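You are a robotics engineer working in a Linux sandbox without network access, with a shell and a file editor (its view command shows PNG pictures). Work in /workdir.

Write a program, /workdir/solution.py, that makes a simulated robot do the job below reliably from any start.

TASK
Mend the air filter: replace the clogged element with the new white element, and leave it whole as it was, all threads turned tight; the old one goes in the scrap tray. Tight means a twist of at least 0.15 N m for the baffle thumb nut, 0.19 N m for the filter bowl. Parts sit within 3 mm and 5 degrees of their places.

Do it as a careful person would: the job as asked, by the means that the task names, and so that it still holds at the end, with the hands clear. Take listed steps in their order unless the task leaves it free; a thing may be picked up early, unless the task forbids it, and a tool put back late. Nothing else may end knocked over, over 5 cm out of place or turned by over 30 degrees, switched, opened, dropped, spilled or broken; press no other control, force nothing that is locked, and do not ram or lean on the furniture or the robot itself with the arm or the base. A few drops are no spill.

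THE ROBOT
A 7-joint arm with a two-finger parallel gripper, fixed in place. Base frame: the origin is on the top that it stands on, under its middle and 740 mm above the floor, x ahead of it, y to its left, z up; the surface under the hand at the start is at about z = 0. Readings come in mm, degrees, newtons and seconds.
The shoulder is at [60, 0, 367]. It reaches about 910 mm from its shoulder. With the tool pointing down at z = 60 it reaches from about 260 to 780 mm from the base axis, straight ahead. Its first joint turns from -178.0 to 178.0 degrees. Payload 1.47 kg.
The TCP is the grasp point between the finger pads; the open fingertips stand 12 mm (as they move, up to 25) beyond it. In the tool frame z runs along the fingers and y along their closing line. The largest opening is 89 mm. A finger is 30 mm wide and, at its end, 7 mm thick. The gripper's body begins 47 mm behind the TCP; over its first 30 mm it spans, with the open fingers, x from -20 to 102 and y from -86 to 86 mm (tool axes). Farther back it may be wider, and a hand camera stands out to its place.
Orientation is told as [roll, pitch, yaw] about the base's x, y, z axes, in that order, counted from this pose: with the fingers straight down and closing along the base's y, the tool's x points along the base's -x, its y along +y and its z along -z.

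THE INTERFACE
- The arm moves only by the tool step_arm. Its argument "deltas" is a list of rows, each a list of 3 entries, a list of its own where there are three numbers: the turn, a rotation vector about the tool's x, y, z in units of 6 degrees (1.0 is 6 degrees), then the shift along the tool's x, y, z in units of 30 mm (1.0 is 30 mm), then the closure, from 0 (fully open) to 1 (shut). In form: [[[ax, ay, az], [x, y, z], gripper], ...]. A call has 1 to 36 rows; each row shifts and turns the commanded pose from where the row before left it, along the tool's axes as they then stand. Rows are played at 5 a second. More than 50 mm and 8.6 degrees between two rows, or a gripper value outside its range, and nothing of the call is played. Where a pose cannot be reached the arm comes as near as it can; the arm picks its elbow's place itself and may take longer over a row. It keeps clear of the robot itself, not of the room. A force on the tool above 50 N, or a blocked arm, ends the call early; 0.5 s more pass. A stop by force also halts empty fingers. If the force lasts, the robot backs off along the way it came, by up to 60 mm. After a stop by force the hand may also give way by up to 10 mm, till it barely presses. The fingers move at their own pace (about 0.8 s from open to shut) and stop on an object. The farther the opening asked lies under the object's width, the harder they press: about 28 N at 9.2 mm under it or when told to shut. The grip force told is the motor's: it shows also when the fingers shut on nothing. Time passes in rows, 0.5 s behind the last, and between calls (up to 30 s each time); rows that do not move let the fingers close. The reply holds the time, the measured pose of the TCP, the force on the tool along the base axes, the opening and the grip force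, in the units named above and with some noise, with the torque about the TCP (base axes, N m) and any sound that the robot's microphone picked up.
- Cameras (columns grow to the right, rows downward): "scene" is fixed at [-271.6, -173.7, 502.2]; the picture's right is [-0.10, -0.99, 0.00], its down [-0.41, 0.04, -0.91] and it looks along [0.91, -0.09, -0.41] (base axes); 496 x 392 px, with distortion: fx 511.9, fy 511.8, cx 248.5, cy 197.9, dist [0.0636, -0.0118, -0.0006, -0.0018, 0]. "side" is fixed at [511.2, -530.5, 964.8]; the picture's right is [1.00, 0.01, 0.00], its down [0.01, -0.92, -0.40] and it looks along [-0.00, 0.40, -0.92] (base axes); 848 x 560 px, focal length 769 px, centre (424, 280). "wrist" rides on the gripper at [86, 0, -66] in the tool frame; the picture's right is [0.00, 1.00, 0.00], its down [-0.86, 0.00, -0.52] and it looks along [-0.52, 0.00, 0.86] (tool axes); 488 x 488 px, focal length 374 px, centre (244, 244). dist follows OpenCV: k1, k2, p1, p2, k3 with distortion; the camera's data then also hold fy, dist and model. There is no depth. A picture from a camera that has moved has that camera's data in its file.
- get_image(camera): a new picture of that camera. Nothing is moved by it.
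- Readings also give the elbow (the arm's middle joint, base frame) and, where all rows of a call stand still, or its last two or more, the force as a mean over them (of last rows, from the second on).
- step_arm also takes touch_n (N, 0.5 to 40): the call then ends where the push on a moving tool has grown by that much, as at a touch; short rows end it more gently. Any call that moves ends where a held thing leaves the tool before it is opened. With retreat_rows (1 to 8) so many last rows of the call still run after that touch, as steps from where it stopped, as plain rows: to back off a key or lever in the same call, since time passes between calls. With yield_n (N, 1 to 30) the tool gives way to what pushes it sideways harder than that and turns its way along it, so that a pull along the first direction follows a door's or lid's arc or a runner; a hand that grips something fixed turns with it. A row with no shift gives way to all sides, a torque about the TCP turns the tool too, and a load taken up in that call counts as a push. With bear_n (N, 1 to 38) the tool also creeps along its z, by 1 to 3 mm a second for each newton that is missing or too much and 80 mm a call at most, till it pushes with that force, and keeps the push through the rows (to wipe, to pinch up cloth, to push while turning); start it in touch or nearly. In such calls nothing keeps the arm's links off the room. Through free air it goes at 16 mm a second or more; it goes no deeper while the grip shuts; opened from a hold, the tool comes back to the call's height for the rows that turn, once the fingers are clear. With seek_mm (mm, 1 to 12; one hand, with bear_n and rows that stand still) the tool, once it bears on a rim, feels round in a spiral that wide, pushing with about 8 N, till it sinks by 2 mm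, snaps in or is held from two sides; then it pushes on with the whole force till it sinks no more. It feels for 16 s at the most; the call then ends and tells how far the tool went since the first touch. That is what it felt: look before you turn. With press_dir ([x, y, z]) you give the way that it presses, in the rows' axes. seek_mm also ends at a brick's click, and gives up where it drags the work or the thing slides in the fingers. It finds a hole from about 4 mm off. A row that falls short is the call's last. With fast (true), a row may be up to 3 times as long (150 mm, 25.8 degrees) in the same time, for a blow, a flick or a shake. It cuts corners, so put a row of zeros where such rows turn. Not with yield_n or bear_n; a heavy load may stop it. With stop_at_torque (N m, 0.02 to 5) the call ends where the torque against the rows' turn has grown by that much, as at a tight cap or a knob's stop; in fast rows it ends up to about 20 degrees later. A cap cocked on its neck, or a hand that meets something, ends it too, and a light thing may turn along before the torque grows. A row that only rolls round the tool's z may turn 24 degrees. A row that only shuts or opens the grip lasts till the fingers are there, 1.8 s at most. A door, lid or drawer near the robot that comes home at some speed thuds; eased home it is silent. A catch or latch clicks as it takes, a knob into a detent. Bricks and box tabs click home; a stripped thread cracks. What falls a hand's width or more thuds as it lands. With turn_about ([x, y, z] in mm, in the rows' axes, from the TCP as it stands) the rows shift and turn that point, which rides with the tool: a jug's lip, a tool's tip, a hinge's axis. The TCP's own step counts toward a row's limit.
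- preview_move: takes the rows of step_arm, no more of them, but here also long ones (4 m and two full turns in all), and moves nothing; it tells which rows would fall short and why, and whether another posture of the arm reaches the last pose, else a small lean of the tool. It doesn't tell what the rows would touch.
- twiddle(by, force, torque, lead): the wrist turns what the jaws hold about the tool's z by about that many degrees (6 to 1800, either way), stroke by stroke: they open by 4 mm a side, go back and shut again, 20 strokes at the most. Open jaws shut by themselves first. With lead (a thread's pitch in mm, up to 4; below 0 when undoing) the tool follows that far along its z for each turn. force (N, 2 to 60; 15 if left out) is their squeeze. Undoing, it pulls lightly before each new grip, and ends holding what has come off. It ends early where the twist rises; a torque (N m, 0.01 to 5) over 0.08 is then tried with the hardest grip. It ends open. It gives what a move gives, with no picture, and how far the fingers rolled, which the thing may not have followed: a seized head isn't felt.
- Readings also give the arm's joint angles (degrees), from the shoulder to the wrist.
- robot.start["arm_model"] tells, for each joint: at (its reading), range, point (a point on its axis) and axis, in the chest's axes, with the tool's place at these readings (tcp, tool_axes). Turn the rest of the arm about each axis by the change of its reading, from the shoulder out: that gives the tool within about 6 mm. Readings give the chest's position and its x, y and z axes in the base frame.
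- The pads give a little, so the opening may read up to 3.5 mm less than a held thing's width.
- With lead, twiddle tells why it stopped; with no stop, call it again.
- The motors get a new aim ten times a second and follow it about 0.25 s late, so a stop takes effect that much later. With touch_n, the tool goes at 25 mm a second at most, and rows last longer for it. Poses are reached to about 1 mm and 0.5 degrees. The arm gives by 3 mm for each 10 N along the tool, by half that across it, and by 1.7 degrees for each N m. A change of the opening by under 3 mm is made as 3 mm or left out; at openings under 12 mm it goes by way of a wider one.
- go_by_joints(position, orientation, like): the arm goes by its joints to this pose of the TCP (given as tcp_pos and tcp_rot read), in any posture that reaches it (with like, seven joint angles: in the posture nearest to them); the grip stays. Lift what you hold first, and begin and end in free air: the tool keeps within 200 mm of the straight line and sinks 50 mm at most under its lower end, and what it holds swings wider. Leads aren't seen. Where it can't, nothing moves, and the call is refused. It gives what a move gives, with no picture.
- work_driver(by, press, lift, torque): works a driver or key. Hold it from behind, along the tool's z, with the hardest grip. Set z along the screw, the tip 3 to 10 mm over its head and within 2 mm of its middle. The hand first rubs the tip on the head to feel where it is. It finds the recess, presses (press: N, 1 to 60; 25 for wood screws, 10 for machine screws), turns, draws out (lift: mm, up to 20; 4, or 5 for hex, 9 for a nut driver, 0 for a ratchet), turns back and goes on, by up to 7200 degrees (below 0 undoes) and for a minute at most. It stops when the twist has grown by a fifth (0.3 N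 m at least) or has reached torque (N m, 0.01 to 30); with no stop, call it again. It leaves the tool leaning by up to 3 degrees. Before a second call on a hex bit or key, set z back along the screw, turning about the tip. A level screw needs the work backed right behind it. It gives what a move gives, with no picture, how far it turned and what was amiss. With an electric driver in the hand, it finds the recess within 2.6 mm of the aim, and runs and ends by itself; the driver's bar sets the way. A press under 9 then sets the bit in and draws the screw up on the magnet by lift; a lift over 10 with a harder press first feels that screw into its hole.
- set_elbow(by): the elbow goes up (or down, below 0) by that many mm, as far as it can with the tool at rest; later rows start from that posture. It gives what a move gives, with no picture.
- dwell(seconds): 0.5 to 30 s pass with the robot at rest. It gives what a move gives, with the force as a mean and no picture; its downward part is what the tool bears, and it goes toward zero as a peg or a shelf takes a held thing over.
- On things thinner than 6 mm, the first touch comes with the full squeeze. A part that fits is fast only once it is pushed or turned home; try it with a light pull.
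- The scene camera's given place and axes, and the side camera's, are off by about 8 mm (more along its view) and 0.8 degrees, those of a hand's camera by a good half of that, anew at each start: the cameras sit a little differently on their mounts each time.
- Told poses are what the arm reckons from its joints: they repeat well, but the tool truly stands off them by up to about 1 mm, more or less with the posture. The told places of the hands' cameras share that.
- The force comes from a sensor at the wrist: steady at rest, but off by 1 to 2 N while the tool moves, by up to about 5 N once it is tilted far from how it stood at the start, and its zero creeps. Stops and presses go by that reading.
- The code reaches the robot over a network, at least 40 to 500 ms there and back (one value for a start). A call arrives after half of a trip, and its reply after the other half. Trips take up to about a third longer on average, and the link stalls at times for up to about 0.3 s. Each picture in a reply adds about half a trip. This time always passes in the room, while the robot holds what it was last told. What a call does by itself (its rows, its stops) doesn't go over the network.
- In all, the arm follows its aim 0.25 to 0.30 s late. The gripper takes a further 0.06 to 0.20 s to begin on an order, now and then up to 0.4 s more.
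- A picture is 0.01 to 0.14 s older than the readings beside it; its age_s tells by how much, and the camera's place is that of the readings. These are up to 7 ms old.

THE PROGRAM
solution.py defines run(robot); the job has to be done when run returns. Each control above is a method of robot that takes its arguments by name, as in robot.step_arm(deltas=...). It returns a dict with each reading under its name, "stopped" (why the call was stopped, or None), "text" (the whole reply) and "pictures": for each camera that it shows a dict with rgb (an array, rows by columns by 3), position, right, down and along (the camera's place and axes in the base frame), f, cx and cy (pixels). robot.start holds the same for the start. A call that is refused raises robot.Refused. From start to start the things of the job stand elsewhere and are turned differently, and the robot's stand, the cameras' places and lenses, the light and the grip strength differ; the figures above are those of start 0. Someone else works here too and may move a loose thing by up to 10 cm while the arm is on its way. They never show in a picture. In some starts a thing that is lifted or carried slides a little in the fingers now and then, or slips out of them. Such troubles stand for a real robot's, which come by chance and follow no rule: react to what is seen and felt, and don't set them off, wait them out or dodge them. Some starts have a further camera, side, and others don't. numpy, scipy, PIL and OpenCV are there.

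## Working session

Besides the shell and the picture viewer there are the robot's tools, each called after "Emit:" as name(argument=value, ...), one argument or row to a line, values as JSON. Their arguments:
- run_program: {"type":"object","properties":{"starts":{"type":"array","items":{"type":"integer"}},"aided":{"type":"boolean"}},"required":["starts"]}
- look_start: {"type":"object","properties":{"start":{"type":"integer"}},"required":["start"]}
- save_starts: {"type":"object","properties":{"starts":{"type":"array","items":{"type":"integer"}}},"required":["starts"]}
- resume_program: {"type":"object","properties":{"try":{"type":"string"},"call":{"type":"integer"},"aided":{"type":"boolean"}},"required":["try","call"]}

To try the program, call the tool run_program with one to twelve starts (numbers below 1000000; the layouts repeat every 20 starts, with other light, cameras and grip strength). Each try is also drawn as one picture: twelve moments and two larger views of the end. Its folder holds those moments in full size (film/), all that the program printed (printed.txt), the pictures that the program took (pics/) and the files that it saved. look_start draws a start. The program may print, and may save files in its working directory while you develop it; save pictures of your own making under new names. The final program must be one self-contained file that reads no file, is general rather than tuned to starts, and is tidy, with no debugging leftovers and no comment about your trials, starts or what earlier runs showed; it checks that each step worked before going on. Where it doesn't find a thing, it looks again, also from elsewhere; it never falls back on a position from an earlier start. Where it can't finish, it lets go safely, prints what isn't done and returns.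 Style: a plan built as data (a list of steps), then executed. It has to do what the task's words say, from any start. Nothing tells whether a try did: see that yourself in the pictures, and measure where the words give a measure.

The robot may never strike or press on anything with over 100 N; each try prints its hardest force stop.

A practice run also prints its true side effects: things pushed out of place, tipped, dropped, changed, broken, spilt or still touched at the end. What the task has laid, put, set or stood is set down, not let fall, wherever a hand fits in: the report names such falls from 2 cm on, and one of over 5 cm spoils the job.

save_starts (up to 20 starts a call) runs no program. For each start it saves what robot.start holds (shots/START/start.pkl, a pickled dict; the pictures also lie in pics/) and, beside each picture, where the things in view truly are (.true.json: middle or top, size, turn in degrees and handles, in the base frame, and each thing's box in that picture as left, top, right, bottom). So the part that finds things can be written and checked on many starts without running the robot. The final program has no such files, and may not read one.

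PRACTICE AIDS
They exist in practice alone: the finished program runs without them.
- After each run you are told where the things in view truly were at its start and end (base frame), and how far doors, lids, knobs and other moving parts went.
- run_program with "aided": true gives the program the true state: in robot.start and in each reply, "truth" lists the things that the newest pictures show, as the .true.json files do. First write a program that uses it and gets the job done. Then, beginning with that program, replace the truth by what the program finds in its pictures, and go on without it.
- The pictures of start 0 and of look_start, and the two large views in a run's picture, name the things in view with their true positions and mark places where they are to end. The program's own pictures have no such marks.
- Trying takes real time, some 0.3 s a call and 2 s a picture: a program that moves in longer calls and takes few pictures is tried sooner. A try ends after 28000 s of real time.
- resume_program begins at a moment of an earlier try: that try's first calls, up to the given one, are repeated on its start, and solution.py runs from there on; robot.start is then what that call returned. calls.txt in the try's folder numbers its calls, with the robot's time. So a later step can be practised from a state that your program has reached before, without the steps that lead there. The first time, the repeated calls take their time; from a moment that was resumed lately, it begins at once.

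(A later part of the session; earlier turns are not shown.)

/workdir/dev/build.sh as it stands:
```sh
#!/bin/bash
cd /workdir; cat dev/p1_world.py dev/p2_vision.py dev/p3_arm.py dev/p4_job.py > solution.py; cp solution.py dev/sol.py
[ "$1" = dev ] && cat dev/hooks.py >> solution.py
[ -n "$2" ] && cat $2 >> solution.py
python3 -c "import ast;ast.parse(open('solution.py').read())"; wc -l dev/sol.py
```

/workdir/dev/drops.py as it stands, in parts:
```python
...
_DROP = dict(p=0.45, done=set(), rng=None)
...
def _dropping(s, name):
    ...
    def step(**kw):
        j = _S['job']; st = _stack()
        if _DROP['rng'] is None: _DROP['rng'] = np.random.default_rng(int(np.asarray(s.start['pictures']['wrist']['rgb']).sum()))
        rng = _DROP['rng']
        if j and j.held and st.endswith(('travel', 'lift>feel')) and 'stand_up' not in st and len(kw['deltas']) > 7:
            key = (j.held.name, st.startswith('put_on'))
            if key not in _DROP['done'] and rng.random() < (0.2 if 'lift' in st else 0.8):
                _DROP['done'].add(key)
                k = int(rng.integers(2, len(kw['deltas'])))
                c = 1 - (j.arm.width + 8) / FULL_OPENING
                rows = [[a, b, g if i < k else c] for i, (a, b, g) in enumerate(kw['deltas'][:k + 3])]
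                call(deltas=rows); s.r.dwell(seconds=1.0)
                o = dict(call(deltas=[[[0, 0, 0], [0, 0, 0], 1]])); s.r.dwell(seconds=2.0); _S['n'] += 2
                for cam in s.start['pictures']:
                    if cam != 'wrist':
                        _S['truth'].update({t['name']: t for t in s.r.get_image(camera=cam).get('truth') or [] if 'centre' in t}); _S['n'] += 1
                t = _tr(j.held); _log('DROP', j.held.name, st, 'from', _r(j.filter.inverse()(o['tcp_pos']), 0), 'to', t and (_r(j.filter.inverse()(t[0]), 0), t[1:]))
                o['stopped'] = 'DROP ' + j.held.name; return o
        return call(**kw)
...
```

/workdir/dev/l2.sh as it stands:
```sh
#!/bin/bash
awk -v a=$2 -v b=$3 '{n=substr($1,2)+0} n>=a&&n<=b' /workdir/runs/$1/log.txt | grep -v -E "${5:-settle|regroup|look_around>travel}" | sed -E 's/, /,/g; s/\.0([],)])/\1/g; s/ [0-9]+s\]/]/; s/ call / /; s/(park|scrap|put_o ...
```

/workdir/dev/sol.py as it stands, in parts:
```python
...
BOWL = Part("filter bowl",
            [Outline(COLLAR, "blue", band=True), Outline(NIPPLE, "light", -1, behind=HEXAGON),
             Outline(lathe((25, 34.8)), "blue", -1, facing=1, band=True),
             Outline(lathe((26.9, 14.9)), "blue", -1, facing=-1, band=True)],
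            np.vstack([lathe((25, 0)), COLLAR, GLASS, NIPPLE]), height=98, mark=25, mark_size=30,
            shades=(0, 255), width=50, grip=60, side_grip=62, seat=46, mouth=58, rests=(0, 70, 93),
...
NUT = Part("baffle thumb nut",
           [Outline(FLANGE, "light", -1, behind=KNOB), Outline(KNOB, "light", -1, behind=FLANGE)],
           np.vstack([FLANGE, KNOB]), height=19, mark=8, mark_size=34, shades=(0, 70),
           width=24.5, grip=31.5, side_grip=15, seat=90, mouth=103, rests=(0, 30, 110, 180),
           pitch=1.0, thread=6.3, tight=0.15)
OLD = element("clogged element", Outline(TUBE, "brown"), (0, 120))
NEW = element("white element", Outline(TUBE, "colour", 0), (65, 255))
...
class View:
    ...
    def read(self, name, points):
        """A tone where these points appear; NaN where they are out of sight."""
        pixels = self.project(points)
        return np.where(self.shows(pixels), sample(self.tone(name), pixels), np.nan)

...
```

Emit:
run_program(
  starts=[43,44,45,46,47,48,49,50,51,52,53,54],
  aided=true,
)

```text
start 43: the program ran to its end; ended at 512 s after 284 calls; force stops 0; side effects: none; picture: runs/023_start43/film.png
truly, at the start (base frame, mm): white element middle [709.0, 266.0, 18.0], turned 40.0 degrees; baffle thumb nut middle [460.0, 240.0, 99.0], turned 0.0 degrees; filter bowl middle [460.0, 240.0, 95.0], turned 0.0 degrees; clogged element middle [460.0, 240.0, 72.0], turned 0.0 degrees; scrap tray top [265.0, 280.0, 4.0], turned 180.0 degrees; leaflet middle [471.0, 491.0, 133.0], turned -2.0 degrees; scrap tray middle [265.0, 280.0, 15.0], turned 0.0 degrees
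truly, at the end (base frame, mm): white element middle [460.0, 240.0, 72.0], turned 46.0 degrees; baffle thumb nut middle [460.0, 240.0, 99.0], turned -147.0 degrees; filter bowl middle [460.0, 240.0, 95.0], turned 8.0 degrees; clogged element middle [266.0, 277.0, 22.0], turned 20.0 degrees; scrap tray top [265.0, 280.0, 4.0], turned 180.0 degrees; leaflet middle [471.0, 491.0, 133.0], turned -2.0 degrees; scrap tray middle [265.0, 280.0, 15.0], turned 0.0 degrees
[232] The baffle thumb nut is tight at 0.25 N m.
[280] The filter bowl is tight at 0.33 N m.
[284] Done: the filter has its new element and is screwed tight.

start 44: the program ran to its end; ended at 541 s after 278 calls; force stops 0; side effects: none; picture: runs/023_start44/film.png
truly, at the start (base frame, mm): white element middle [570.0, -261.0, 18.0], turned 114.0 degrees; baffle thumb nut middle [566.0, -156.0, 99.0], turned -45.0 degrees; filter bowl middle [566.0, -156.0, 95.0], turned -45.0 degrees; clogged element middle [566.0, -156.0, 72.0], turned -45.0 degrees; scrap tray top [456.0, 11.0, 4.0], turned 135.0 degrees; fuse cover middle [357.0, 124.0, 16.0], turned 39.0 degrees; scrap tray middle [456.0, 11.0, 15.0], turned -45.0 degrees; grey terminal block middle [324.0, 203.0, 17.0], turned -45.0 degrees; red fuse middle [351.0, 231.0, 16.0], turned 45.0 degrees; green terminal block middle [291.0, 171.0, 17.0], turned -45.0 degrees; beige fuse middle [377.0, 257.0, 16.0], turned 45.0 degrees; orange terminal block middle [259.0, 138.0, 17.0], turned -45.0 degrees; parts holder middle [315.0, 194.0, 7.0], turned -45.0 degrees; leaflet middle [755.0, 18.0, 133.0], turned -30.0 degrees
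truly, at the end (base frame, mm): white element middle [566.0, -156.0, 72.0], turned -155.0 degrees; baffle thumb nut middle [566.0, -156.0, 99.0], turned -175.0 degrees; filter bowl middle [566.0, -156.0, 95.0], turned -53.0 degrees; clogged element middle [453.0, 8.0, 22.0], turned 45.0 degrees; scrap tray top [456.0, 11.0, 4.0], turned 135.0 degrees; leaflet middle [755.0, 18.0, 133.0], turned -30.0 degrees; scrap tray middle [456.0, 11.0, 15.0], turned -45.0 degrees
[228] The baffle thumb nut is tight at 0.26 N m.
[272] The filter bowl is tight at 0.30 N m.
[278] Done: the filter has its new element and is screwed tight.

start 45: the program ran to its end; ended at 544 s after 285 calls; force stops 0; side effects: none; picture: runs/023_start45/film.png
truly, at the start (base frame, mm): white element middle [553.0, -149.0, 18.0], turned -113.0 degrees; baffle thumb nut middle [495.0, -85.0, 99.0], turned -45.0 degrees; filter bowl middle [495.0, -85.0, 95.0], turned -45.0 degrees; clogged element middle [495.0, -85.0, 72.0], turned -45.0 degrees; scrap tray top [385.0, 81.0, 4.0], turned 135.0 degrees; leaflet middle [596.0, 177.0, 133.0], turned -47.0 degrees; scrap tray middle [385.0, 81.0, 15.0], turned -45.0 degrees; fuse cover middle [286.0, 194.0, 16.0], turned 39.0 degrees
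truly, at the end (base frame, mm): white element middle [495.0, -85.0, 72.0], turned -77.0 degrees; baffle thumb nut middle [495.0, -85.0, 99.0], turned 171.0 degrees; filter bowl middle [495.0, -85.0, 95.0], turned -156.0 degrees; clogged element middle [383.0, 79.0, 22.0], turned -11.0 degrees; scrap tray top [385.0, 81.0, 4.0], turned 135.0 degrees; leaflet middle [596.0, 177.0, 133.0], turned -47.0 degrees; scrap tray middle [385.0, 81.0, 15.0], turned -45.0 degrees
[234] The baffle thumb nut is tight at 0.25 N m.
[280] The filter bowl is tight at 0.29 N m.
[285] Done: the filter has its new element and is screwed tight.

start 46: the program ran to its end; ended at 475 s after 292 calls; force stops 0; side effects: none; picture: runs/023_start46/film.png
truly, at the start (base frame, mm): white element middle [688.0, 242.0, 18.0], turned -172.0 degrees; baffle thumb nut middle [560.0, 240.0, 99.0], turned 0.0 degrees; filter bowl middle [560.0, 240.0, 95.0], turned 0.0 degrees; clogged element middle [560.0, 240.0, 72.0], turned 0.0 degrees; scrap tray top [365.0, 280.0, 4.0], turned 180.0 degrees; red fuse middle [135.0, 362.0, 16.0], turned 90.0 degrees; grey terminal block middle [135.0, 323.0, 17.0], turned 0.0 degrees; beige fuse middle [135.0, 398.0, 16.0], turned 90.0 degrees; fuse cover middle [215.0, 290.0, 16.0], turned 84.0 degrees; green terminal block middle [135.0, 277.0, 17.0], turned 0.0 degrees; parts holder middle [135.0, 310.0, 7.0], turned 0.0 degrees; orange terminal block middle [135.0, 231.0, 17.0], turned 0.0 degrees; scrap tray middle [365.0, 280.0, 15.0], turned 0.0 degrees; leaflet middle [-70.0, 541.0, 133.0], turned 0.0 degrees; leaflet middle [464.0, 519.0, 133.0], turned -7.0 degrees
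truly, at the end (base frame, mm): white element middle [561.0, 240.0, 72.0], turned -169.0 degrees; baffle thumb nut middle [560.0, 240.0, 99.0], turned -123.0 degrees; filter bowl middle [560.0, 240.0, 95.0], turned -115.0 degrees; clogged element middle [366.0, 278.0, 22.0], turned 47.0 degrees; scrap tray top [365.0, 280.0, 4.0], turned 180.0 degrees; scrap tray middle [365.0, 280.0, 15.0], turned 0.0 degrees; leaflet middle [464.0, 519.0, 133.0], turned -7.0 degrees
[238] The baffle thumb nut is tight at 0.26 N m.
[286] The filter bowl is tight at 0.31 N m.
[292] Done: the filter has its new element and is screwed tight.

start 47: the program ran to its end; ended at 535 s after 297 calls; force stops 0; side effects: none; picture: runs/023_start47/film.png
truly, at the start (base frame, mm): white element middle [560.0, -148.0, 18.0], turned -81.0 degrees; baffle thumb nut middle [389.0, -120.0, 99.0], turned -45.0 degrees; filter bowl middle [389.0, -120.0, 95.0], turned -45.0 degrees; scrap tray top [279.0, 46.0, 4.0], turned 135.0 degrees; leaflet middle [572.0, 92.0, 133.0], turned -45.0 degrees; scrap tray middle [279.0, 46.0, 15.0], turned -45.0 degrees
truly, at the end (base frame, mm): white element middle [389.0, -120.0, 72.0], turned -7.0 degrees; baffle thumb nut middle [389.0, -120.0, 99.0], turned -174.0 degrees; filter bowl middle [389.0, -120.0, 95.0], turned -157.0 degrees; clogged element middle [281.0, 43.0, 22.0], turned 17.0 degrees; scrap tray top [279.0, 46.0, 4.0], turned 135.0 degrees; leaflet middle [572.0, 92.0, 133.0], turned -45.0 degrees; scrap tray middle [279.0, 46.0, 15.0], turned -45.0 degrees
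[133] Trouble: the white element is no longer between the fingers.
[243] The baffle thumb nut is tight at 0.31 N m.
[291] The filter bowl is tight at 0.31 N m.
[297] Done: the filter has its new element and is screwed tight.

start 48: the program ran to its end; ended at 630 s after 349 calls; force stops 0; side effects: none; picture: runs/023_start48/film.png
truly, at the start (base frame, mm): white element middle [650.0, 164.0, 18.0], turned -44.0 degrees; baffle thumb nut middle [510.0, 290.0, 99.0], turned 0.0 degrees; filter bowl middle [510.0, 290.0, 95.0], turned 0.0 degrees; clogged element middle [510.0, 290.0, 72.0], turned 0.0 degrees; scrap tray top [315.0, 330.0, 4.0], turned 180.0 degrees
truly, at the end (base frame, mm): white element middle [511.0, 290.0, 72.0], turned -27.0 degrees; baffle thumb nut middle [510.0, 290.0, 99.0], turned 148.0 degrees; filter bowl middle [510.0, 290.0, 95.0], turned -117.0 degrees; clogged element middle [315.0, 332.0, 22.0], turned -101.0 degrees; scrap tray top [315.0, 330.0, 4.0], turned 180.0 degrees; leaflet middle [604.0, 460.0, 133.0], turned -3.0 degrees; scrap tray middle [315.0, 330.0, 15.0], turned 0.0 degrees
[100] Trouble: stopped in row 11: the held thing left the tool; the commanded pose is now the measured one.
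[153] Trouble: the baffle thumb nut is no longer between the fingers.
[299] The baffle thumb nut is tight at 0.26 N m.
[345] The filter bowl is tight at 0.30 N m.
[349] Done: the filter has its new element and is screwed tight.

start 49: the program ran to its end; ended at 586 s after 276 calls; force stops 0; side effects: none; picture: runs/023_start49/film.png
truly, at the start (base frame, mm): white element middle [464.0, -319.0, 18.0], turned 125.0 degrees; baffle thumb nut middle [460.0, -120.0, 99.0], turned -45.0 degrees; filter bowl middle [460.0, -120.0, 95.0], turned -45.0 degrees; clogged element middle [460.0, -120.0, 72.0], turned -45.0 degrees; scrap tray top [350.0, 46.0, 4.0], turned 135.0 degrees; scrap tray middle [350.0, 46.0, 15.0], turned -45.0 degrees; leaflet middle [532.0, 113.0, 133.0], turned -43.0 degrees
truly, at the end (base frame, mm): white element middle [460.0, -120.0, 72.0], turned 147.0 degrees; baffle thumb nut middle [460.0, -120.0, 99.0], turned -165.0 degrees; filter bowl middle [460.0, -120.0, 95.0], turned -38.0 degrees; clogged element middle [349.0, 45.0, 22.0], turned 1.0 degrees; scrap tray top [350.0, 46.0, 4.0], turned 135.0 degrees; leaflet middle [532.0, 113.0, 133.0], turned -43.0 degrees; scrap tray middle [350.0, 46.0, 15.0], turned -45.0 degrees
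[224] The baffle thumb nut is tight at 0.26 N m.
[270] The filter bowl is tight at 0.32 N m.
[276] Done: the filter has its new element and is screwed tight.

start 50: the program ran to its end; ended at 502 s after 282 calls; force stops 0; side effects: none; picture: runs/023_start50/film.png
truly, at the start (base frame, mm): white element middle [362.0, -623.0, 18.0], turned 47.0 degrees; baffle thumb nut middle [290.0, -410.0, 99.0], turned -90.0 degrees; filter bowl middle [290.0, -410.0, 95.0], turned -90.0 degrees; clogged element middle [290.0, -410.0, 72.0], turned -90.0 degrees; scrap tray top [330.0, -215.0, 4.0], turned 90.0 degrees
truly, at the end (base frame, mm): white element middle [291.0, -410.0, 72.0], turned 50.0 degrees; baffle thumb nut middle [290.0, -410.0, 99.0], turned 124.0 degrees; filter bowl middle [290.0, -410.0, 95.0], turned -80.0 degrees; clogged element middle [328.0, -214.0, 22.0], turned -48.0 degrees; scrap tray top [330.0, -215.0, 4.0], turned 90.0 degrees; leaflet middle [544.0, -352.0, 133.0], turned -82.0 degrees; scrap tray middle [330.0, -215.0, 15.0], turned -90.0 degrees
[232] The baffle thumb nut is tight at 0.26 N m.
[277] The filter bowl is tight at 0.29 N m.
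[282] Done: the filter has its new element and is screwed tight.

start 51: the program ran to its end; ended at 542 s after 270 calls; force stops 0; side effects: none; picture: runs/023_start51/film.png
truly, at the start (base frame, mm): white element middle [579.0, 374.0, 18.0], turned 174.0 degrees; baffle thumb nut middle [510.0, 290.0, 99.0], turned 0.0 degrees; filter bowl middle [510.0, 290.0, 95.0], turned 0.0 degrees; clogged element middle [510.0, 290.0, 72.0], turned 0.0 degrees; scrap tray top [315.0, 330.0, 4.0], turned 180.0 degrees
truly, at the end (base frame, mm): white element middle [511.0, 290.0, 72.0], turned 151.0 degrees; baffle thumb nut middle [510.0, 290.0, 99.0], turned -145.0 degrees; filter bowl middle [510.0, 290.0, 95.0], turned 5.0 degrees; clogged element middle [315.0, 326.0, 22.0], turned 39.0 degrees; scrap tray top [315.0, 330.0, 4.0], turned 180.0 degrees; leaflet middle [436.0, 557.0, 133.0], turned 2.0 degrees; scrap tray middle [315.0, 330.0, 15.0], turned 0.0 degrees
[218] The baffle thumb nut is tight at 0.27 N m.
[266] The filter bowl is tight at 0.32 N m.
[270] Done: the filter has its new element and is screwed tight.

start 52: the program ran to its end; ended at 469 s after 287 calls; force stops 0; side effects: none; picture: runs/023_start52/film.png
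truly, at the start (base frame, mm): white element middle [699.0, -260.0, 18.0], turned -169.0 degrees; baffle thumb nut middle [566.0, -156.0, 99.0], turned -45.0 degrees; filter bowl middle [566.0, -156.0, 95.0], turned -45.0 degrees; clogged element middle [566.0, -156.0, 72.0], turned -45.0 degrees; scrap tray top [456.0, 11.0, 4.0], turned 135.0 degrees
truly, at the end (base frame, mm): white element middle [566.0, -156.0, 72.0], turned -165.0 degrees; baffle thumb nut middle [566.0, -156.0, 99.0], turned 164.0 degrees; filter bowl middle [566.0, -156.0, 95.0], turned -160.0 degrees; clogged element middle [454.0, 8.0, 22.0], turned -7.0 degrees; scrap tray top [456.0, 11.0, 4.0], turned 135.0 degrees; leaflet middle [765.0, 32.0, 133.0], turned -51.0 degrees; scrap tray middle [456.0, 11.0, 15.0], turned -45.0 degrees
[236] The baffle thumb nut is tight at 0.28 N m.
[281] The filter bowl is tight at 0.33 N m.
[287] Done: the filter has its new element and is screwed tight.

start 53: the program ran to its end; ended at 615 s after 294 calls; force stops 0; side effects: none; picture: runs/023_start53/film.png
truly, at the start (base frame, mm): white element middle [474.0, -52.0, 18.0], turned 7.0 degrees; baffle thumb nut middle [424.0, -156.0, 99.0], turned -45.0 degrees; filter bowl middle [424.0, -156.0, 95.0], turned -45.0 degrees; clogged element middle [424.0, -156.0, 72.0], turned -45.0 degrees; scrap tray top [315.0, 11.0, 4.0], turned 135.0 degrees
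truly, at the end (base frame, mm): white element middle [424.0, -155.0, 72.0], turned 74.0 degrees; baffle thumb nut middle [424.0, -156.0, 99.0], turned -173.0 degrees; filter bowl middle [424.0, -156.0, 95.0], turned -41.0 degrees; clogged element middle [313.0, 8.0, 22.0], turned 10.0 degrees; scrap tray top [315.0, 11.0, 4.0], turned 135.0 degrees; leaflet middle [542.0, 95.0, 133.0], turned -40.0 degrees; scrap tray middle [315.0, 11.0, 15.0], turned -45.0 degrees
[134] Trouble: the white element is no longer between the fingers.
[242] The baffle thumb nut is tight at 0.30 N m.
[288] The filter bowl is tight at 0.30 N m.
[294] Done: the filter has its new element and is screwed tight.

start 54: the program ran to its end; ended at 508 s after 285 calls; force stops 0; side effects: none; picture: runs/023_start54/film.png
truly, at the start (base frame, mm): white element middle [660.0, -182.0, 18.0], turned 180.0 degrees; baffle thumb nut middle [566.0, -156.0, 99.0], turned -45.0 degrees; filter bowl middle [566.0, -156.0, 95.0], turned -45.0 degrees; clogged element middle [566.0, -156.0, 72.0], turned -45.0 degrees; scrap tray top [456.0, 11.0, 4.0], turned 135.0 degrees; scrap tray middle [456.0, 11.0, 15.0], turned -45.0 degrees; fuse cover middle [357.0, 124.0, 16.0], turned 39.0 degrees; orange terminal block middle [259.0, 138.0, 17.0], turned -45.0 degrees; green terminal block middle [291.0, 171.0, 17.0], turned -45.0 degrees; leaflet middle [795.0, -74.0, 133.0], turned -47.0 degrees; grey terminal block middle [324.0, 203.0, 17.0], turned -45.0 degrees; parts holder middle [315.0, 194.0, 7.0], turned -45.0 degrees; red fuse middle [351.0, 231.0, 16.0], turned 45.0 degrees; beige fuse middle [377.0, 257.0, 16.0], turned 45.0 degrees
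truly, at the end (base frame, mm): white element middle [566.0, -156.0, 72.0], turned 178.0 degrees; baffle thumb nut middle [566.0, -156.0, 99.0], turned 164.0 degrees; filter bowl middle [566.0, -156.0, 95.0], turned -51.0 degrees; clogged element middle [454.0, 8.0, 22.0], turned -7.0 degrees; scrap tray top [456.0, 11.0, 4.0], turned 135.0 degrees; leaflet middle [795.0, -74.0, 133.0], turned -47.0 degrees; scrap tray middle [456.0, 11.0, 15.0], turned -45.0 degrees
[234] The baffle thumb nut is tight at 0.29 N m.
[279] The filter bowl is tight at 0.30 N m.
[285] Done: the filter has its new element and is screwed tight.
```

```bash
cd /workdir; dev/l2.sh 023_start48 100 172 170 'look_around|PIC|regroup|find>travel|open_to|settle|take_off|set_down' | cut -c1-150; echo; dev/l2.sh 023_start53 127 156 170 'look_around|PIC|regroup|find>travel|open_to|settle'
```

```text
[100] park>first_free>travel [401.4,239.1,151.7] [0.4,0,-97.4] F[-0.4,-0.6,0.2] w 0.0 20.0 heard: thud stopped in row 11: the held thing left the tool
[100] PRINT Trouble: stopped in row 11: the held thing left the tool; the commanded pose is now the measured one.
[111] SEE spot nut ([443.9,227,20.9],161.5,80,[444.4,229.9,11.9]) true ([443,231,13],-4,159)
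[113] SEE spot nut ([443.5,227,20.9],161.5,85,[443.8,230,11.9]) true ([443,231,13],-4,159)
[115] pick_up>straddle>travel [443.5,229.4,61.1] [-0.1,-0.1,-109.3] F[0.2,-0.8,0.1] w 57.0 0.0 
[116] pick_up>straddle>feel [443.4,229.4,27.8] [-0.1,-0.1,-109.2] F[0.3,-0.3,0.3] w 57.0 0.1 
[118] pick_up [442.7,228,27.5] [0,-0.1,-109.3] F[-0.1,-0.5,0] w 57.0 0.1 
[120] pick_up>lift>feel [442.7,228.5,39.7] [0,-0.1,-109.3] F[0,-0.7,-0.1] w 35.9 28.4 ([443,232,26],8,160)
[121] stand_up>swinging_room>first_free>travel [329.9,229,150.9] [0.2,0.1,-79.8] F[-0.4,-0.9,-0.2] w 35.9 27.7 ([328,233,137],120,160)
[122] stand_up>swinging_room>first_free>travel [331.1,228.9,152.3] [-0.1,-0.4,-79.9] F[0.1,-0.3,0] w 35.9 27.3 ([330,232,138],121,160)
[125] SEE held nut True [-1.3,0.8,6.5] [0.308,-0.081,0.948] ([332.5,225.8,42.9],161.7,115,[331.2,228.5,33.9]) true ([330,231,36],18,160)
[129] stand_up [331,230.2,31.5] [-0.1,-30.1,-80.1] F[-0.2,-0.7,0.9] w 55.5 0.1 
[131] stand_up [330.8,230.9,45] [-0.5,60,-80.4] F[1,-0.6,-2.2] w 36.3 27.5 ([327,253,49],28,90)
[132] stand_up [331.6,229.7,44.8] [-0.5,59.9,-80.4] F[0.5,-0.6,-2] w 36.3 27.9 ([328,251,49],28,90)
[133] stand_up>feel [331.4,230,28.1] [0.2,59.7,-79.7] F[0.9,-0.4,-1.7] w 36.3 28.0 ([328,252,32],11,90)
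[135] stand_up [331,230.4,200.4] [0,-0.1,-80.1] F[-0.8,-0.5,0.4] w 55.9 0.1 
[137] find>search>ease_arm [331.1,230.1,400.9] [0.1,0,-80] F[-0.3,-0.7,0.1] w 88.8 0.0 
[138] find>search>ease_arm [331,231.3,399.4] [0,-0.1,-80] F[-0.5,-0.4,0.3] w 88.8 0.1 
[139] find>search>ease_arm [511.3,287.6,399.6] [0,-0.2,-147.7] F[-0.4,-0.5,0.7] w 88.8 0.0 
[146] SEE spot nut ([335.5,203.2,-0],0,-7) true ([335,205,10],0,0)
[148] SEE spot nut ([335.1,203.3,-0],0,-7) true ([335,205,10],0,0)
[150] pick_up>straddle>travel [336.2,204,54.3] [0,0,-143.7] F[-0.2,-0.3,0.4] w 44.0 0.2 
[151] pick_up>straddle>travel [334.6,203.9,54.4] [0,0.1,-143.7] F[-0.1,-0.2,0.2] w 44.0 0.0 
[152] pick_up>straddle>feel [334.7,203.8,31.3] [0,0.1,-143.7] F[-0.2,-0.2,-0.2] w 44.0 0.1 
[153] PRINT Trouble: the nut is no longer between the fingers.
[159] SEE spot nut ([266.9,240.3,-0],0,7) true ([267,242,10],0,0)
[162] SEE spot nut ([267.3,240.4,-0],0,7) true ([267,242,10],0,0)
[164] pick_up>straddle>travel [267.7,240.4,53.7] [0.1,-0.1,-120.8] F[0.1,-0.6,0.5] w 44.0 0.0 
[165] pick_up>straddle>travel [266.5,240.6,53.4] [0.1,-0.1,-120.7] F[-0.2,-0.6,0.6] w 44.0 0.1 
[166] pick_up>straddle>feel [267.1,241.4,31.6] [0.1,0,-120.7] F[-0.2,-0.6,0.1] w 44.0 0.1 
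[169] pick_up>lift>feel [267,241,42.9] [0.1,0,-120.7] F[-0.5,-0.7,-0.2] w 24.8 27.8 ([267,241,21],11,0)
[170] park>first_free>travel [376.5,228.8,151.1] [-0.2,-0.2,-114.1] F[-0.1,-0.6,0.2] w 24.8 28.3 ([376,229,129],119,0)

[127] SEE tray ([312.9,8,0],0,135) true [315,11,15]
[127] SEE spot clogged ([313.3,8.2,4],0,25) true ([313,8,22],4,0)
[130] SEE spot white ([473.8,-52.5,-0],0,5) true ([474,-52,18],0,0)
[132] pick_up>straddle>travel [474.6,-53,70.7] [0,0.2,32.5] F[0,0.5,-0.1] w 49.2 0.0 
[133] pick_up>straddle>feel [474.8,-52.4,38.3] [0,0.2,32.5] F[0.1,0.1,0.1] w 49.2 0.2 
[134] PRINT Trouble: the white is no longer between the fingers.
[140] SEE spot white ([538.7,-95.9,-0],0,-5) true ([538,-95,18],0,0)
[143] SEE spot white ([538.1,-96.5,-0],0,-16) true ([538,-95,18],0,0)
[145] pick_up>straddle>travel [538.4,-97.3,70.7] [0.1,0.1,88.7] F[-0.2,0.3,-0.1] w 49.2 0.0 
[146] pick_up>straddle>feel [538.3,-96.6,38.3] [0,0.2,88.7] F[0,0,0] w 49.2 0.0 
[149] pick_up>lift>feel [538.7,-96.6,50.7] [0,0.2,88.7] F[0.1,0,-0.2] w 29.6 28.5 ([538,-95,30],12,0)
[150] put_on>travel [424.1,-156.1,163.3] [-0.1,0.2,156.5] F[-0.2,0.2,-0.1] w 29.6 27.5 ([424,-155,143],125,0)
[151] SEE held white True [0.2,-0,38.2] [0.004,0,-1] ([423.8,-155.9,125.1],0.1,54) true ([424,-155,143],125,0)
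[152] put_on>sink_to>lower_to>feel [424.3,-156.8,92.1] [0,0.2,157] F[0,-0.1,0.3] w 29.6 28.1 stopped in row 20: the force on the tool changed by as much as was asked; the
[153] put_on>sink_to>press [424.7,-156.8,92.1] [0.1,0.2,156.9] F[-2.3,-0.2,8.1] w 29.6 28.2 ([424,-156,72],54,0)
[155] put_on>sits_at>travel [424.3,-155.7,121.7] [0,0.2,157] F[0.1,-0.1,-0.1] w 49.6 0.0 
[156] put_on>sits_at>travel [424.3,-156.4,124.7] [-0.1,0.1,156.5] F[0,0.1,-0.1] w 49.6 0.1 
```

```bash
cd /workdir; python3 - <<'E'
s=open('dev/drops.py').read()
s=s.replace("        rng = _DROP['rng']\n","        rng = _DROP['rng']\n        if 'want' not in _DROP:\n            keys = [(BOWL.name, False), (BOWL.name, True), (NEW.name, True), (OLD.name, False), (NUT.name, True)]\n            _DROP['want'] = [keys[i] for i in rng.permutation(5)[:2]]\n")
s=s.replace("key not in _DROP['done'] and rng.random() < (0.2 if 'lift' in st else 0.8)","key in _DROP['want'] and key not in _DROP['done'] and rng.random() < (0.15 if 'lift' in st else 1)")
open('dev/drops2.py','w').write(s)
E
dev/build.sh dev dev/drops2.py; cat dev/dr.sh
```

```text
1425 dev/sol.py
#!/bin/bash
for r in /workdir/runs/$1; do echo "== $(basename $r)"; grep -E "DROP|PRINT|Traceback|Error" $r/log.txt | grep -v -E " call |Trouble: DROP|is tight" | sed -E 's/, /,/g; s/\.0([],)])/\1/g; s/ [0-9]+s\]/]/; s/PRINT (Trouble: )?//; s/ [a-z_]+>[a-z_>]+ from/ from/; s/(filter|baffle thumb) //; s/ element//' | cut -c1-${2:-90} | head -${3:-14}; done
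```

Emit:
run_program(
  starts=[0,1,2,4,5,7,8,9,10,11,13,14],
  aided=true,
)

```text
start 0: the program ran to its end; ended at 659 s after 349 calls; force stops 0; side effects: w element old was dropped, not set down; picture: runs/024_start0/film.png
truly, at the start (base frame, mm): white element middle [618.0, -147.0, 18.0], turned 108.0 degrees; baffle thumb nut middle [495.0, -226.0, 99.0], turned -45.0 degrees; filter bowl middle [495.0, -226.0, 95.0], turned -45.0 degrees; clogged element middle [495.0, -226.0, 72.0], turned -45.0 degrees; scrap tray top [385.0, -60.0, 4.0], turned 135.0 degrees; scrap tray middle [385.0, -60.0, 15.0], turned -45.0 degrees; fuse cover middle [286.0, 53.0, 16.0], turned 39.0 degrees; leaflet middle [780.0, -92.0, 133.0], turned -44.0 degrees
truly, at the end (base frame, mm): white element middle [495.0, -226.0, 72.0], turned 166.0 degrees; baffle thumb nut middle [495.0, -226.0, 99.0], turned -103.0 degrees; filter bowl middle [495.0, -226.0, 95.0], turned -157.0 degrees; clogged element middle [367.0, -45.0, 19.0], turned -64.0 degrees; scrap tray top [383.0, -58.0, 4.0], turned 134.0 degrees; scrap tray middle [383.0, -58.0, 15.0], turned -46.0 degrees; leaflet middle [780.0, -92.0, 133.0], turned -44.0 degrees
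Done: the filter has its new element and is screwed tight.

start 1: the program ran to its end; ended at 665 s after 390 calls; force stops 1, the hardest at 50 N; side effects: none; picture: runs/024_start1/film.png
truly, at the start (base frame, mm): white element middle [510.0, -99.0, 18.0], turned 127.0 degrees; baffle thumb nut middle [424.0, -156.0, 99.0], turned -45.0 degrees; filter bowl middle [424.0, -156.0, 95.0], turned -45.0 degrees; clogged element middle [424.0, -156.0, 72.0], turned -45.0 degrees; scrap tray top [315.0, 11.0, 4.0], turned 135.0 degrees
truly, at the end (base frame, mm): white element middle [425.0, -156.0, 72.0], turned 65.0 degrees; baffle thumb nut middle [424.0, -156.0, 99.0], turned -138.0 degrees; filter bowl middle [424.0, -156.0, 95.0], turned 89.0 degrees; clogged element middle [311.0, 8.0, 22.0], turned 0.0 degrees; scrap tray top [315.0, 11.0, 4.0], turned 135.0 degrees; leaflet middle [598.0, 66.0, 133.0], turned -39.0 degrees; scrap tray middle [315.0, 11.0, 15.0], turned -45.0 degrees
Done: the filter has its new element and is screwed tight.

start 2: the program ran to its end; ended at 577 s after 348 calls; force stops 0; side effects: none; picture: runs/024_start2/film.png
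truly, at the start (base frame, mm): white element middle [246.0, -680.0, 18.0], turned -49.0 degrees; baffle thumb nut middle [290.0, -510.0, 99.0], turned -90.0 degrees; filter bowl middle [290.0, -510.0, 95.0], turned -90.0 degrees; clogged element middle [290.0, -510.0, 72.0], turned -90.0 degrees; scrap tray top [330.0, -315.0, 4.0], turned 90.0 degrees
truly, at the end (base frame, mm): white element middle [290.0, -510.0, 72.0], turned -41.0 degrees; baffle thumb nut middle [290.0, -510.0, 99.0], turned -96.0 degrees; filter bowl middle [290.0, -510.0, 95.0], turned -104.0 degrees; clogged element middle [325.0, -314.0, 19.0], turned 61.0 degrees; scrap tray top [330.0, -315.0, 4.0], turned 90.0 degrees; leaflet middle [554.0, -587.0, 133.0], turned -88.0 degrees; scrap tray middle [330.0, -315.0, 15.0], turned -90.0 degrees
Done: the filter has its new element and is screwed tight.

start 4: the program ran to its end; ended at 824 s after 430 calls; force stops 0; side effects: none; picture: runs/024_start4/film.png
truly, at the start (base frame, mm): white element middle [570.0, -261.0, 18.0], turned 114.0 degrees; baffle thumb nut middle [566.0, -156.0, 99.0], turned -45.0 degrees; filter bowl middle [566.0, -156.0, 95.0], turned -45.0 degrees; clogged element middle [566.0, -156.0, 72.0], turned -45.0 degrees; scrap tray top [456.0, 11.0, 4.0], turned 135.0 degrees
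truly, at the end (base frame, mm): white element middle [565.0, -156.0, 72.0], turned -166.0 degrees; baffle thumb nut middle [566.0, -156.0, 99.0], turned 154.0 degrees; filter bowl middle [566.0, -156.0, 95.0], turned 65.0 degrees; clogged element middle [436.0, 7.0, 22.0], turned -16.0 degrees; scrap tray top [436.0, 6.0, 4.0], turned 125.0 degrees; leaflet middle [755.0, 18.0, 133.0], turned -30.0 degrees; scrap tray middle [436.0, 6.0, 15.0], turned -55.0 degrees
Done: the filter has its new element and is screwed tight.

start 5: the program ran to its end; ended at 844 s after 481 calls; force stops 0; side effects: none; picture: runs/024_start5/film.png
truly, at the start (base frame, mm): white element middle [553.0, -149.0, 18.0], turned -113.0 degrees; baffle thumb nut middle [495.0, -85.0, 99.0], turned -45.0 degrees; filter bowl middle [495.0, -85.0, 95.0], turned -45.0 degrees; clogged element middle [495.0, -85.0, 72.0], turned -45.0 degrees; scrap tray top [385.0, 81.0, 4.0], turned 135.0 degrees
truly, at the end (base frame, mm): white element middle [495.0, -84.0, 72.0], turned -25.0 degrees; baffle thumb nut middle [495.0, -85.0, 99.0], turned 172.0 degrees; filter bowl middle [495.0, -85.0, 95.0], turned 157.0 degrees; clogged element middle [383.0, 79.0, 22.0], turned -10.0 degrees; scrap tray top [385.0, 81.0, 4.0], turned 135.0 degrees; leaflet middle [596.0, 177.0, 133.0], turned -47.0 degrees; scrap tray middle [385.0, 81.0, 15.0], turned -45.0 degrees
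Done: the filter has its new element and is screwed tight.

start 7: the program ran to its end; ended at 540 s after 341 calls; force stops 0; side effects: none; picture: runs/024_start7/film.png
truly, at the start (base frame, mm): white element middle [560.0, -148.0, 18.0], turned -81.0 degrees; baffle thumb nut middle [389.0, -120.0, 99.0], turned -45.0 degrees; filter bowl middle [389.0, -120.0, 95.0], turned -45.0 degrees; clogged element middle [389.0, -120.0, 72.0], turned -45.0 degrees; scrap tray top [279.0, 46.0, 4.0], turned 135.0 degrees; leaflet middle [572.0, 92.0, 133.0], turned -45.0 degrees; scrap tray middle [279.0, 46.0, 15.0], turned -45.0 degrees; fuse cover middle [180.0, 159.0, 16.0], turned 39.0 degrees; beige fuse middle [200.0, 292.0, 16.0], turned 45.0 degrees; red fuse middle [175.0, 267.0, 16.0], turned 45.0 degrees; parts holder middle [138.0, 230.0, 7.0], turned -45.0 degrees
truly, at the end (base frame, mm): white element middle [389.0, -120.0, 72.0], turned 55.0 degrees; baffle thumb nut middle [389.0, -120.0, 99.0], turned -172.0 degrees; filter bowl middle [389.0, -120.0, 95.0], turned -26.0 degrees; clogged element middle [280.0, 45.0, 22.0], turned 17.0 degrees; scrap tray top [279.0, 46.0, 4.0], turned 135.0 degrees; leaflet middle [572.0, 92.0, 133.0], turned -45.0 degrees; scrap tray middle [279.0, 46.0, 15.0], turned -45.0 degrees
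Done: the filter has its new element and is screwed tight.

start 8: the program ran to its end; ended at 714 s after 365 calls; force stops 0; side effects: none; picture: runs/024_start8/film.png
truly, at the start (base frame, mm): white element middle [650.0, 164.0, 18.0], turned -44.0 degrees; baffle thumb nut middle [510.0, 290.0, 99.0], turned 0.0 degrees; filter bowl middle [510.0, 290.0, 95.0], turned 0.0 degrees; clogged element middle [510.0, 290.0, 72.0], turned 0.0 degrees; scrap tray top [315.0, 330.0, 4.0], turned 180.0 degrees; scrap tray middle [315.0, 330.0, 15.0], turned 0.0 degrees; fuse cover middle [165.0, 340.0, 16.0], turned 84.0 degrees; leaflet middle [604.0, 460.0, 133.0], turned -3.0 degrees
truly, at the end (base frame, mm): white element middle [510.0, 290.0, 72.0], turned 75.0 degrees; baffle thumb nut middle [510.0, 290.0, 99.0], turned 131.0 degrees; filter bowl middle [510.0, 290.0, 95.0], turned -127.0 degrees; clogged element middle [315.0, 332.0, 22.0], turned -110.0 degrees; scrap tray top [315.0, 330.0, 4.0], turned 180.0 degrees; leaflet middle [604.0, 460.0, 133.0], turned -3.0 degrees; scrap tray middle [315.0, 330.0, 15.0], turned 0.0 degrees
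Done: the filter has its new element and is screwed tight.

start 9: the program ran to its end; ended at 1269 s after 554 calls; force stops 0; side effects: w element old was dropped, not set down; picture: runs/024_start9/film.png
truly, at the start (base frame, mm): white element middle [464.0, -319.0, 18.0], turned 125.0 degrees; baffle thumb nut middle [460.0, -120.0, 99.0], turned -45.0 degrees; filter bowl middle [460.0, -120.0, 95.0], turned -45.0 degrees; clogged element middle [460.0, -120.0, 72.0], turned -45.0 degrees; scrap tray top [350.0, 46.0, 4.0], turned 135.0 degrees
truly, at the end (base frame, mm): white element middle [464.0, -319.0, 18.0], turned 125.0 degrees; baffle thumb nut middle [672.0, -142.0, 10.0], turned 78.0 degrees; filter bowl middle [587.0, -226.0, 49.0], turned 70.0 degrees; clogged element middle [62.0, -100.0, 15.0], turned -174.0 degrees; scrap tray top [346.0, 50.0, 4.0], turned 134.0 degrees; leaflet middle [227.0, 538.0, 133.0], turned -45.0 degrees
Not done: put the clogged element in the scrap tray; put the

start 10: the program ran to its end; ended at 665 s after 367 calls; force stops 0; side effects: none; picture: runs/024_start10/film.png
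truly, at the start (base frame, mm): white element middle [361.0, -623.0, 18.0], turned 47.0 degrees; baffle thumb nut middle [290.0, -410.0, 99.0], turned -90.0 degrees; filter bowl middle [290.0, -410.0, 95.0], turned -90.0 degrees; clogged element middle [290.0, -410.0, 72.0], turned -90.0 degrees; scrap tray top [330.0, -215.0, 4.0], turned 90.0 degrees; leaflet middle [543.0, -352.0, 133.0], turned -82.0 degrees; scrap tray middle [330.0, -215.0, 15.0], turned -90.0 degrees; fuse cover middle [340.0, -65.0, 16.0], turned -6.0 degrees; red fuse middle [412.0, 15.0, 16.0], turned 0.0 degrees; beige fuse middle [448.0, 15.0, 16.0], turned 0.0 degrees; grey terminal block middle [373.0, 15.0, 17.0], turned -90.0 degrees; green terminal block middle [327.0, 15.0, 17.0], turned -90.0 degrees; parts holder middle [360.0, 15.0, 7.0], turned -90.0 degrees; orange terminal block middle [281.0, 15.0, 17.0], turned -90.0 degrees
truly, at the end (base frame, mm): white element middle [290.0, -410.0, 72.0], turned 110.0 degrees; baffle thumb nut middle [290.0, -410.0, 99.0], turned 121.0 degrees; filter bowl middle [290.0, -410.0, 95.0], turned 159.0 degrees; clogged element middle [331.0, -215.0, 22.0], turned -48.0 degrees; scrap tray top [330.0, -215.0, 4.0], turned 90.0 degrees; leaflet middle [543.0, -352.0, 133.0], turned -82.0 degrees; scrap tray middle [330.0, -215.0, 15.0], turned -90.0 degrees
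Done: the filter has its new element and is screwed tight.

start 11: the program ran to its end; ended at 620 s after 377 calls; force stops 0; side effects: none; picture: runs/024_start11/film.png
truly, at the start (base frame, mm): white element middle [579.0, 374.0, 18.0], turned 174.0 degrees; baffle thumb nut middle [510.0, 290.0, 99.0], turned 0.0 degrees; filter bowl middle [510.0, 290.0, 95.0], turned 0.0 degrees; clogged element middle [510.0, 290.0, 72.0], turned 0.0 degrees; scrap tray top [315.0, 330.0, 4.0], turned 180.0 degrees
truly, at the end (base frame, mm): white element middle [510.0, 289.0, 72.0], turned 176.0 degrees; baffle thumb nut middle [510.0, 290.0, 99.0], turned -108.0 degrees; filter bowl middle [510.0, 290.0, 95.0], turned -112.0 degrees; clogged element middle [316.0, 330.0, 22.0], turned 29.0 degrees; scrap tray top [315.0, 330.0, 4.0], turned 180.0 degrees; leaflet middle [436.0, 557.0, 133.0], turned 2.0 degrees; scrap tray middle [315.0, 330.0, 15.0], turned 0.0 degrees
Done: the filter has its new element and is screwed tight.

start 13: the program ran to its end; ended at 846 s after 384 calls; force stops 0; side effects: w element old was dropped, not set down; picture: runs/024_start13/film.png
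truly, at the start (base frame, mm): white element middle [474.0, -52.0, 18.0], turned 7.0 degrees; baffle thumb nut middle [424.0, -156.0, 99.0], turned -45.0 degrees; filter bowl middle [424.0, -156.0, 95.0], turned -45.0 degrees; clogged element middle [424.0, -156.0, 72.0], turned -45.0 degrees; scrap tray top [315.0, 11.0, 4.0], turned 135.0 degrees; leaflet middle [542.0, 95.0, 133.0], turned -40.0 degrees; fuse cover middle [216.0, 124.0, 16.0], turned 39.0 degrees; scrap tray middle [315.0, 11.0, 15.0], turned -45.0 degrees; beige fuse middle [235.0, 257.0, 16.0], turned 45.0 degrees; red fuse middle [210.0, 231.0, 16.0], turned 45.0 degrees; grey terminal block middle [182.0, 203.0, 17.0], turned -45.0 degrees
truly, at the end (base frame, mm): white element middle [425.0, -156.0, 72.0], turned 81.0 degrees; baffle thumb nut middle [424.0, -156.0, 99.0], turned -173.0 degrees; filter bowl middle [424.0, -156.0, 95.0], turned -158.0 degrees; clogged element middle [353.0, 11.0, 19.0], turned -135.0 degrees; scrap tray top [315.0, 11.0, 4.0], turned 135.0 degrees; leaflet middle [543.0, 97.0, 133.0], turned -40.0 degrees; scrap tray middle [315.0, 11.0, 15.0], turned -45.0 degrees
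Done: the filter has its new element and is screwed tight.

start 14: the program ran to its end; ended at 1540 s after 898 calls; force stops 0; side effects: none; picture: runs/024_start14/film.png
truly, at the start (base frame, mm): white element middle [660.0, -182.0, 18.0], turned 180.0 degrees; baffle thumb nut middle [566.0, -156.0, 99.0], turned -45.0 degrees; filter bowl middle [566.0, -156.0, 95.0], turned -45.0 degrees; clogged element middle [566.0, -156.0, 72.0], turned -45.0 degrees; scrap tray top [456.0, 11.0, 4.0], turned 135.0 degrees; scrap tray middle [456.0, 11.0, 15.0], turned -45.0 degrees
truly, at the end (base frame, mm): white element middle [566.0, -156.0, 72.0], turned 179.0 degrees; baffle thumb nut middle [566.0, -156.0, 99.0], turned 164.0 degrees; filter bowl middle [552.0, 105.0, 26.0], turned 173.0 degrees; clogged element middle [450.0, 9.0, 19.0], turned -67.0 degrees; scrap tray top [449.0, 11.0, 4.0], turned 133.0 degrees; scrap tray middle [449.0, 11.0, 15.0], turned -47.0 degrees; fuse cover middle [357.0, 124.0, 16.0], turned 39.0 degrees; beige fuse middle [377.0, 257.0, 16.0], turned 45.0 degrees; leaflet middle [795.0, -74.0, 133.0], turned -47.0 degrees; red fuse middle [351.0, 231.0, 16.0], turned 45.0 degrees; grey terminal block middle [324.0, 204.0, 17.0], turned -45.0 degrees; green terminal block middle [291.0, 171.0, 17.0], turned -45.0 degrees; parts holder middle [315.0, 195.0, 7.0], turned -45.0 degrees; orange terminal block middle [259.0, 138.0, 17.0], turned -45.0 degrees
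Not done: put the filter bowl on; screw the filter bowl tigh
```

```bash
cd /workdir; dev/dr.sh '024_start1' 130; dev/dr.sh '024_start14' 130 20;  dev/dr.sh '024_start[45]' 130
```

```text
== 024_start1
[44] DROP bowl from [0,-1,152] to ([-1,0,101],(52,0))
[44] the bowl does not come free.
[48] stopped in row 3: the force on the tool passed its limit at 50 N (the readings are from after the stop); the commanded pose i
[206] DROP nut from [-195,-135,153] to ([-186,-148,10],(0,180))
[390] Done: the has its new and is screwed tight.
== 024_start14
[132] DROP clogged from [130,-27,192] to ([119,-59,15],(-4,90))
[305] DROP bowl from [122,-105,205] to ([345,-144,27],(-15,93))
[458] the bowl does not stay upright.
[595] the bowl does not stay upright.
[740] the bowl does not stay upright.
[886] the bowl does not stay upright.
[898] Not done: put the bowl on; screw the filter bowl tight; see that the clogged is still in the tray; take the hand away.
== 024_start4
[47] DROP bowl from [-17,-31,206] to ([103,-97,26],(-11,93))
[243] DROP clogged from [0,0,156] to ([-0,-0,72],(54,0))
[243] the clogged slipped out of the fingers.
[430] Done: the has its new and is screwed tight.
== 024_start5
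[43] DROP bowl from [-85,24,205] to ([-250,95,27],(-5,93))
[215] DROP white from [-0,-0,164] to ([45,-101,15],(-6,90))
[481] Done: the has its new and is screwed tight.
```

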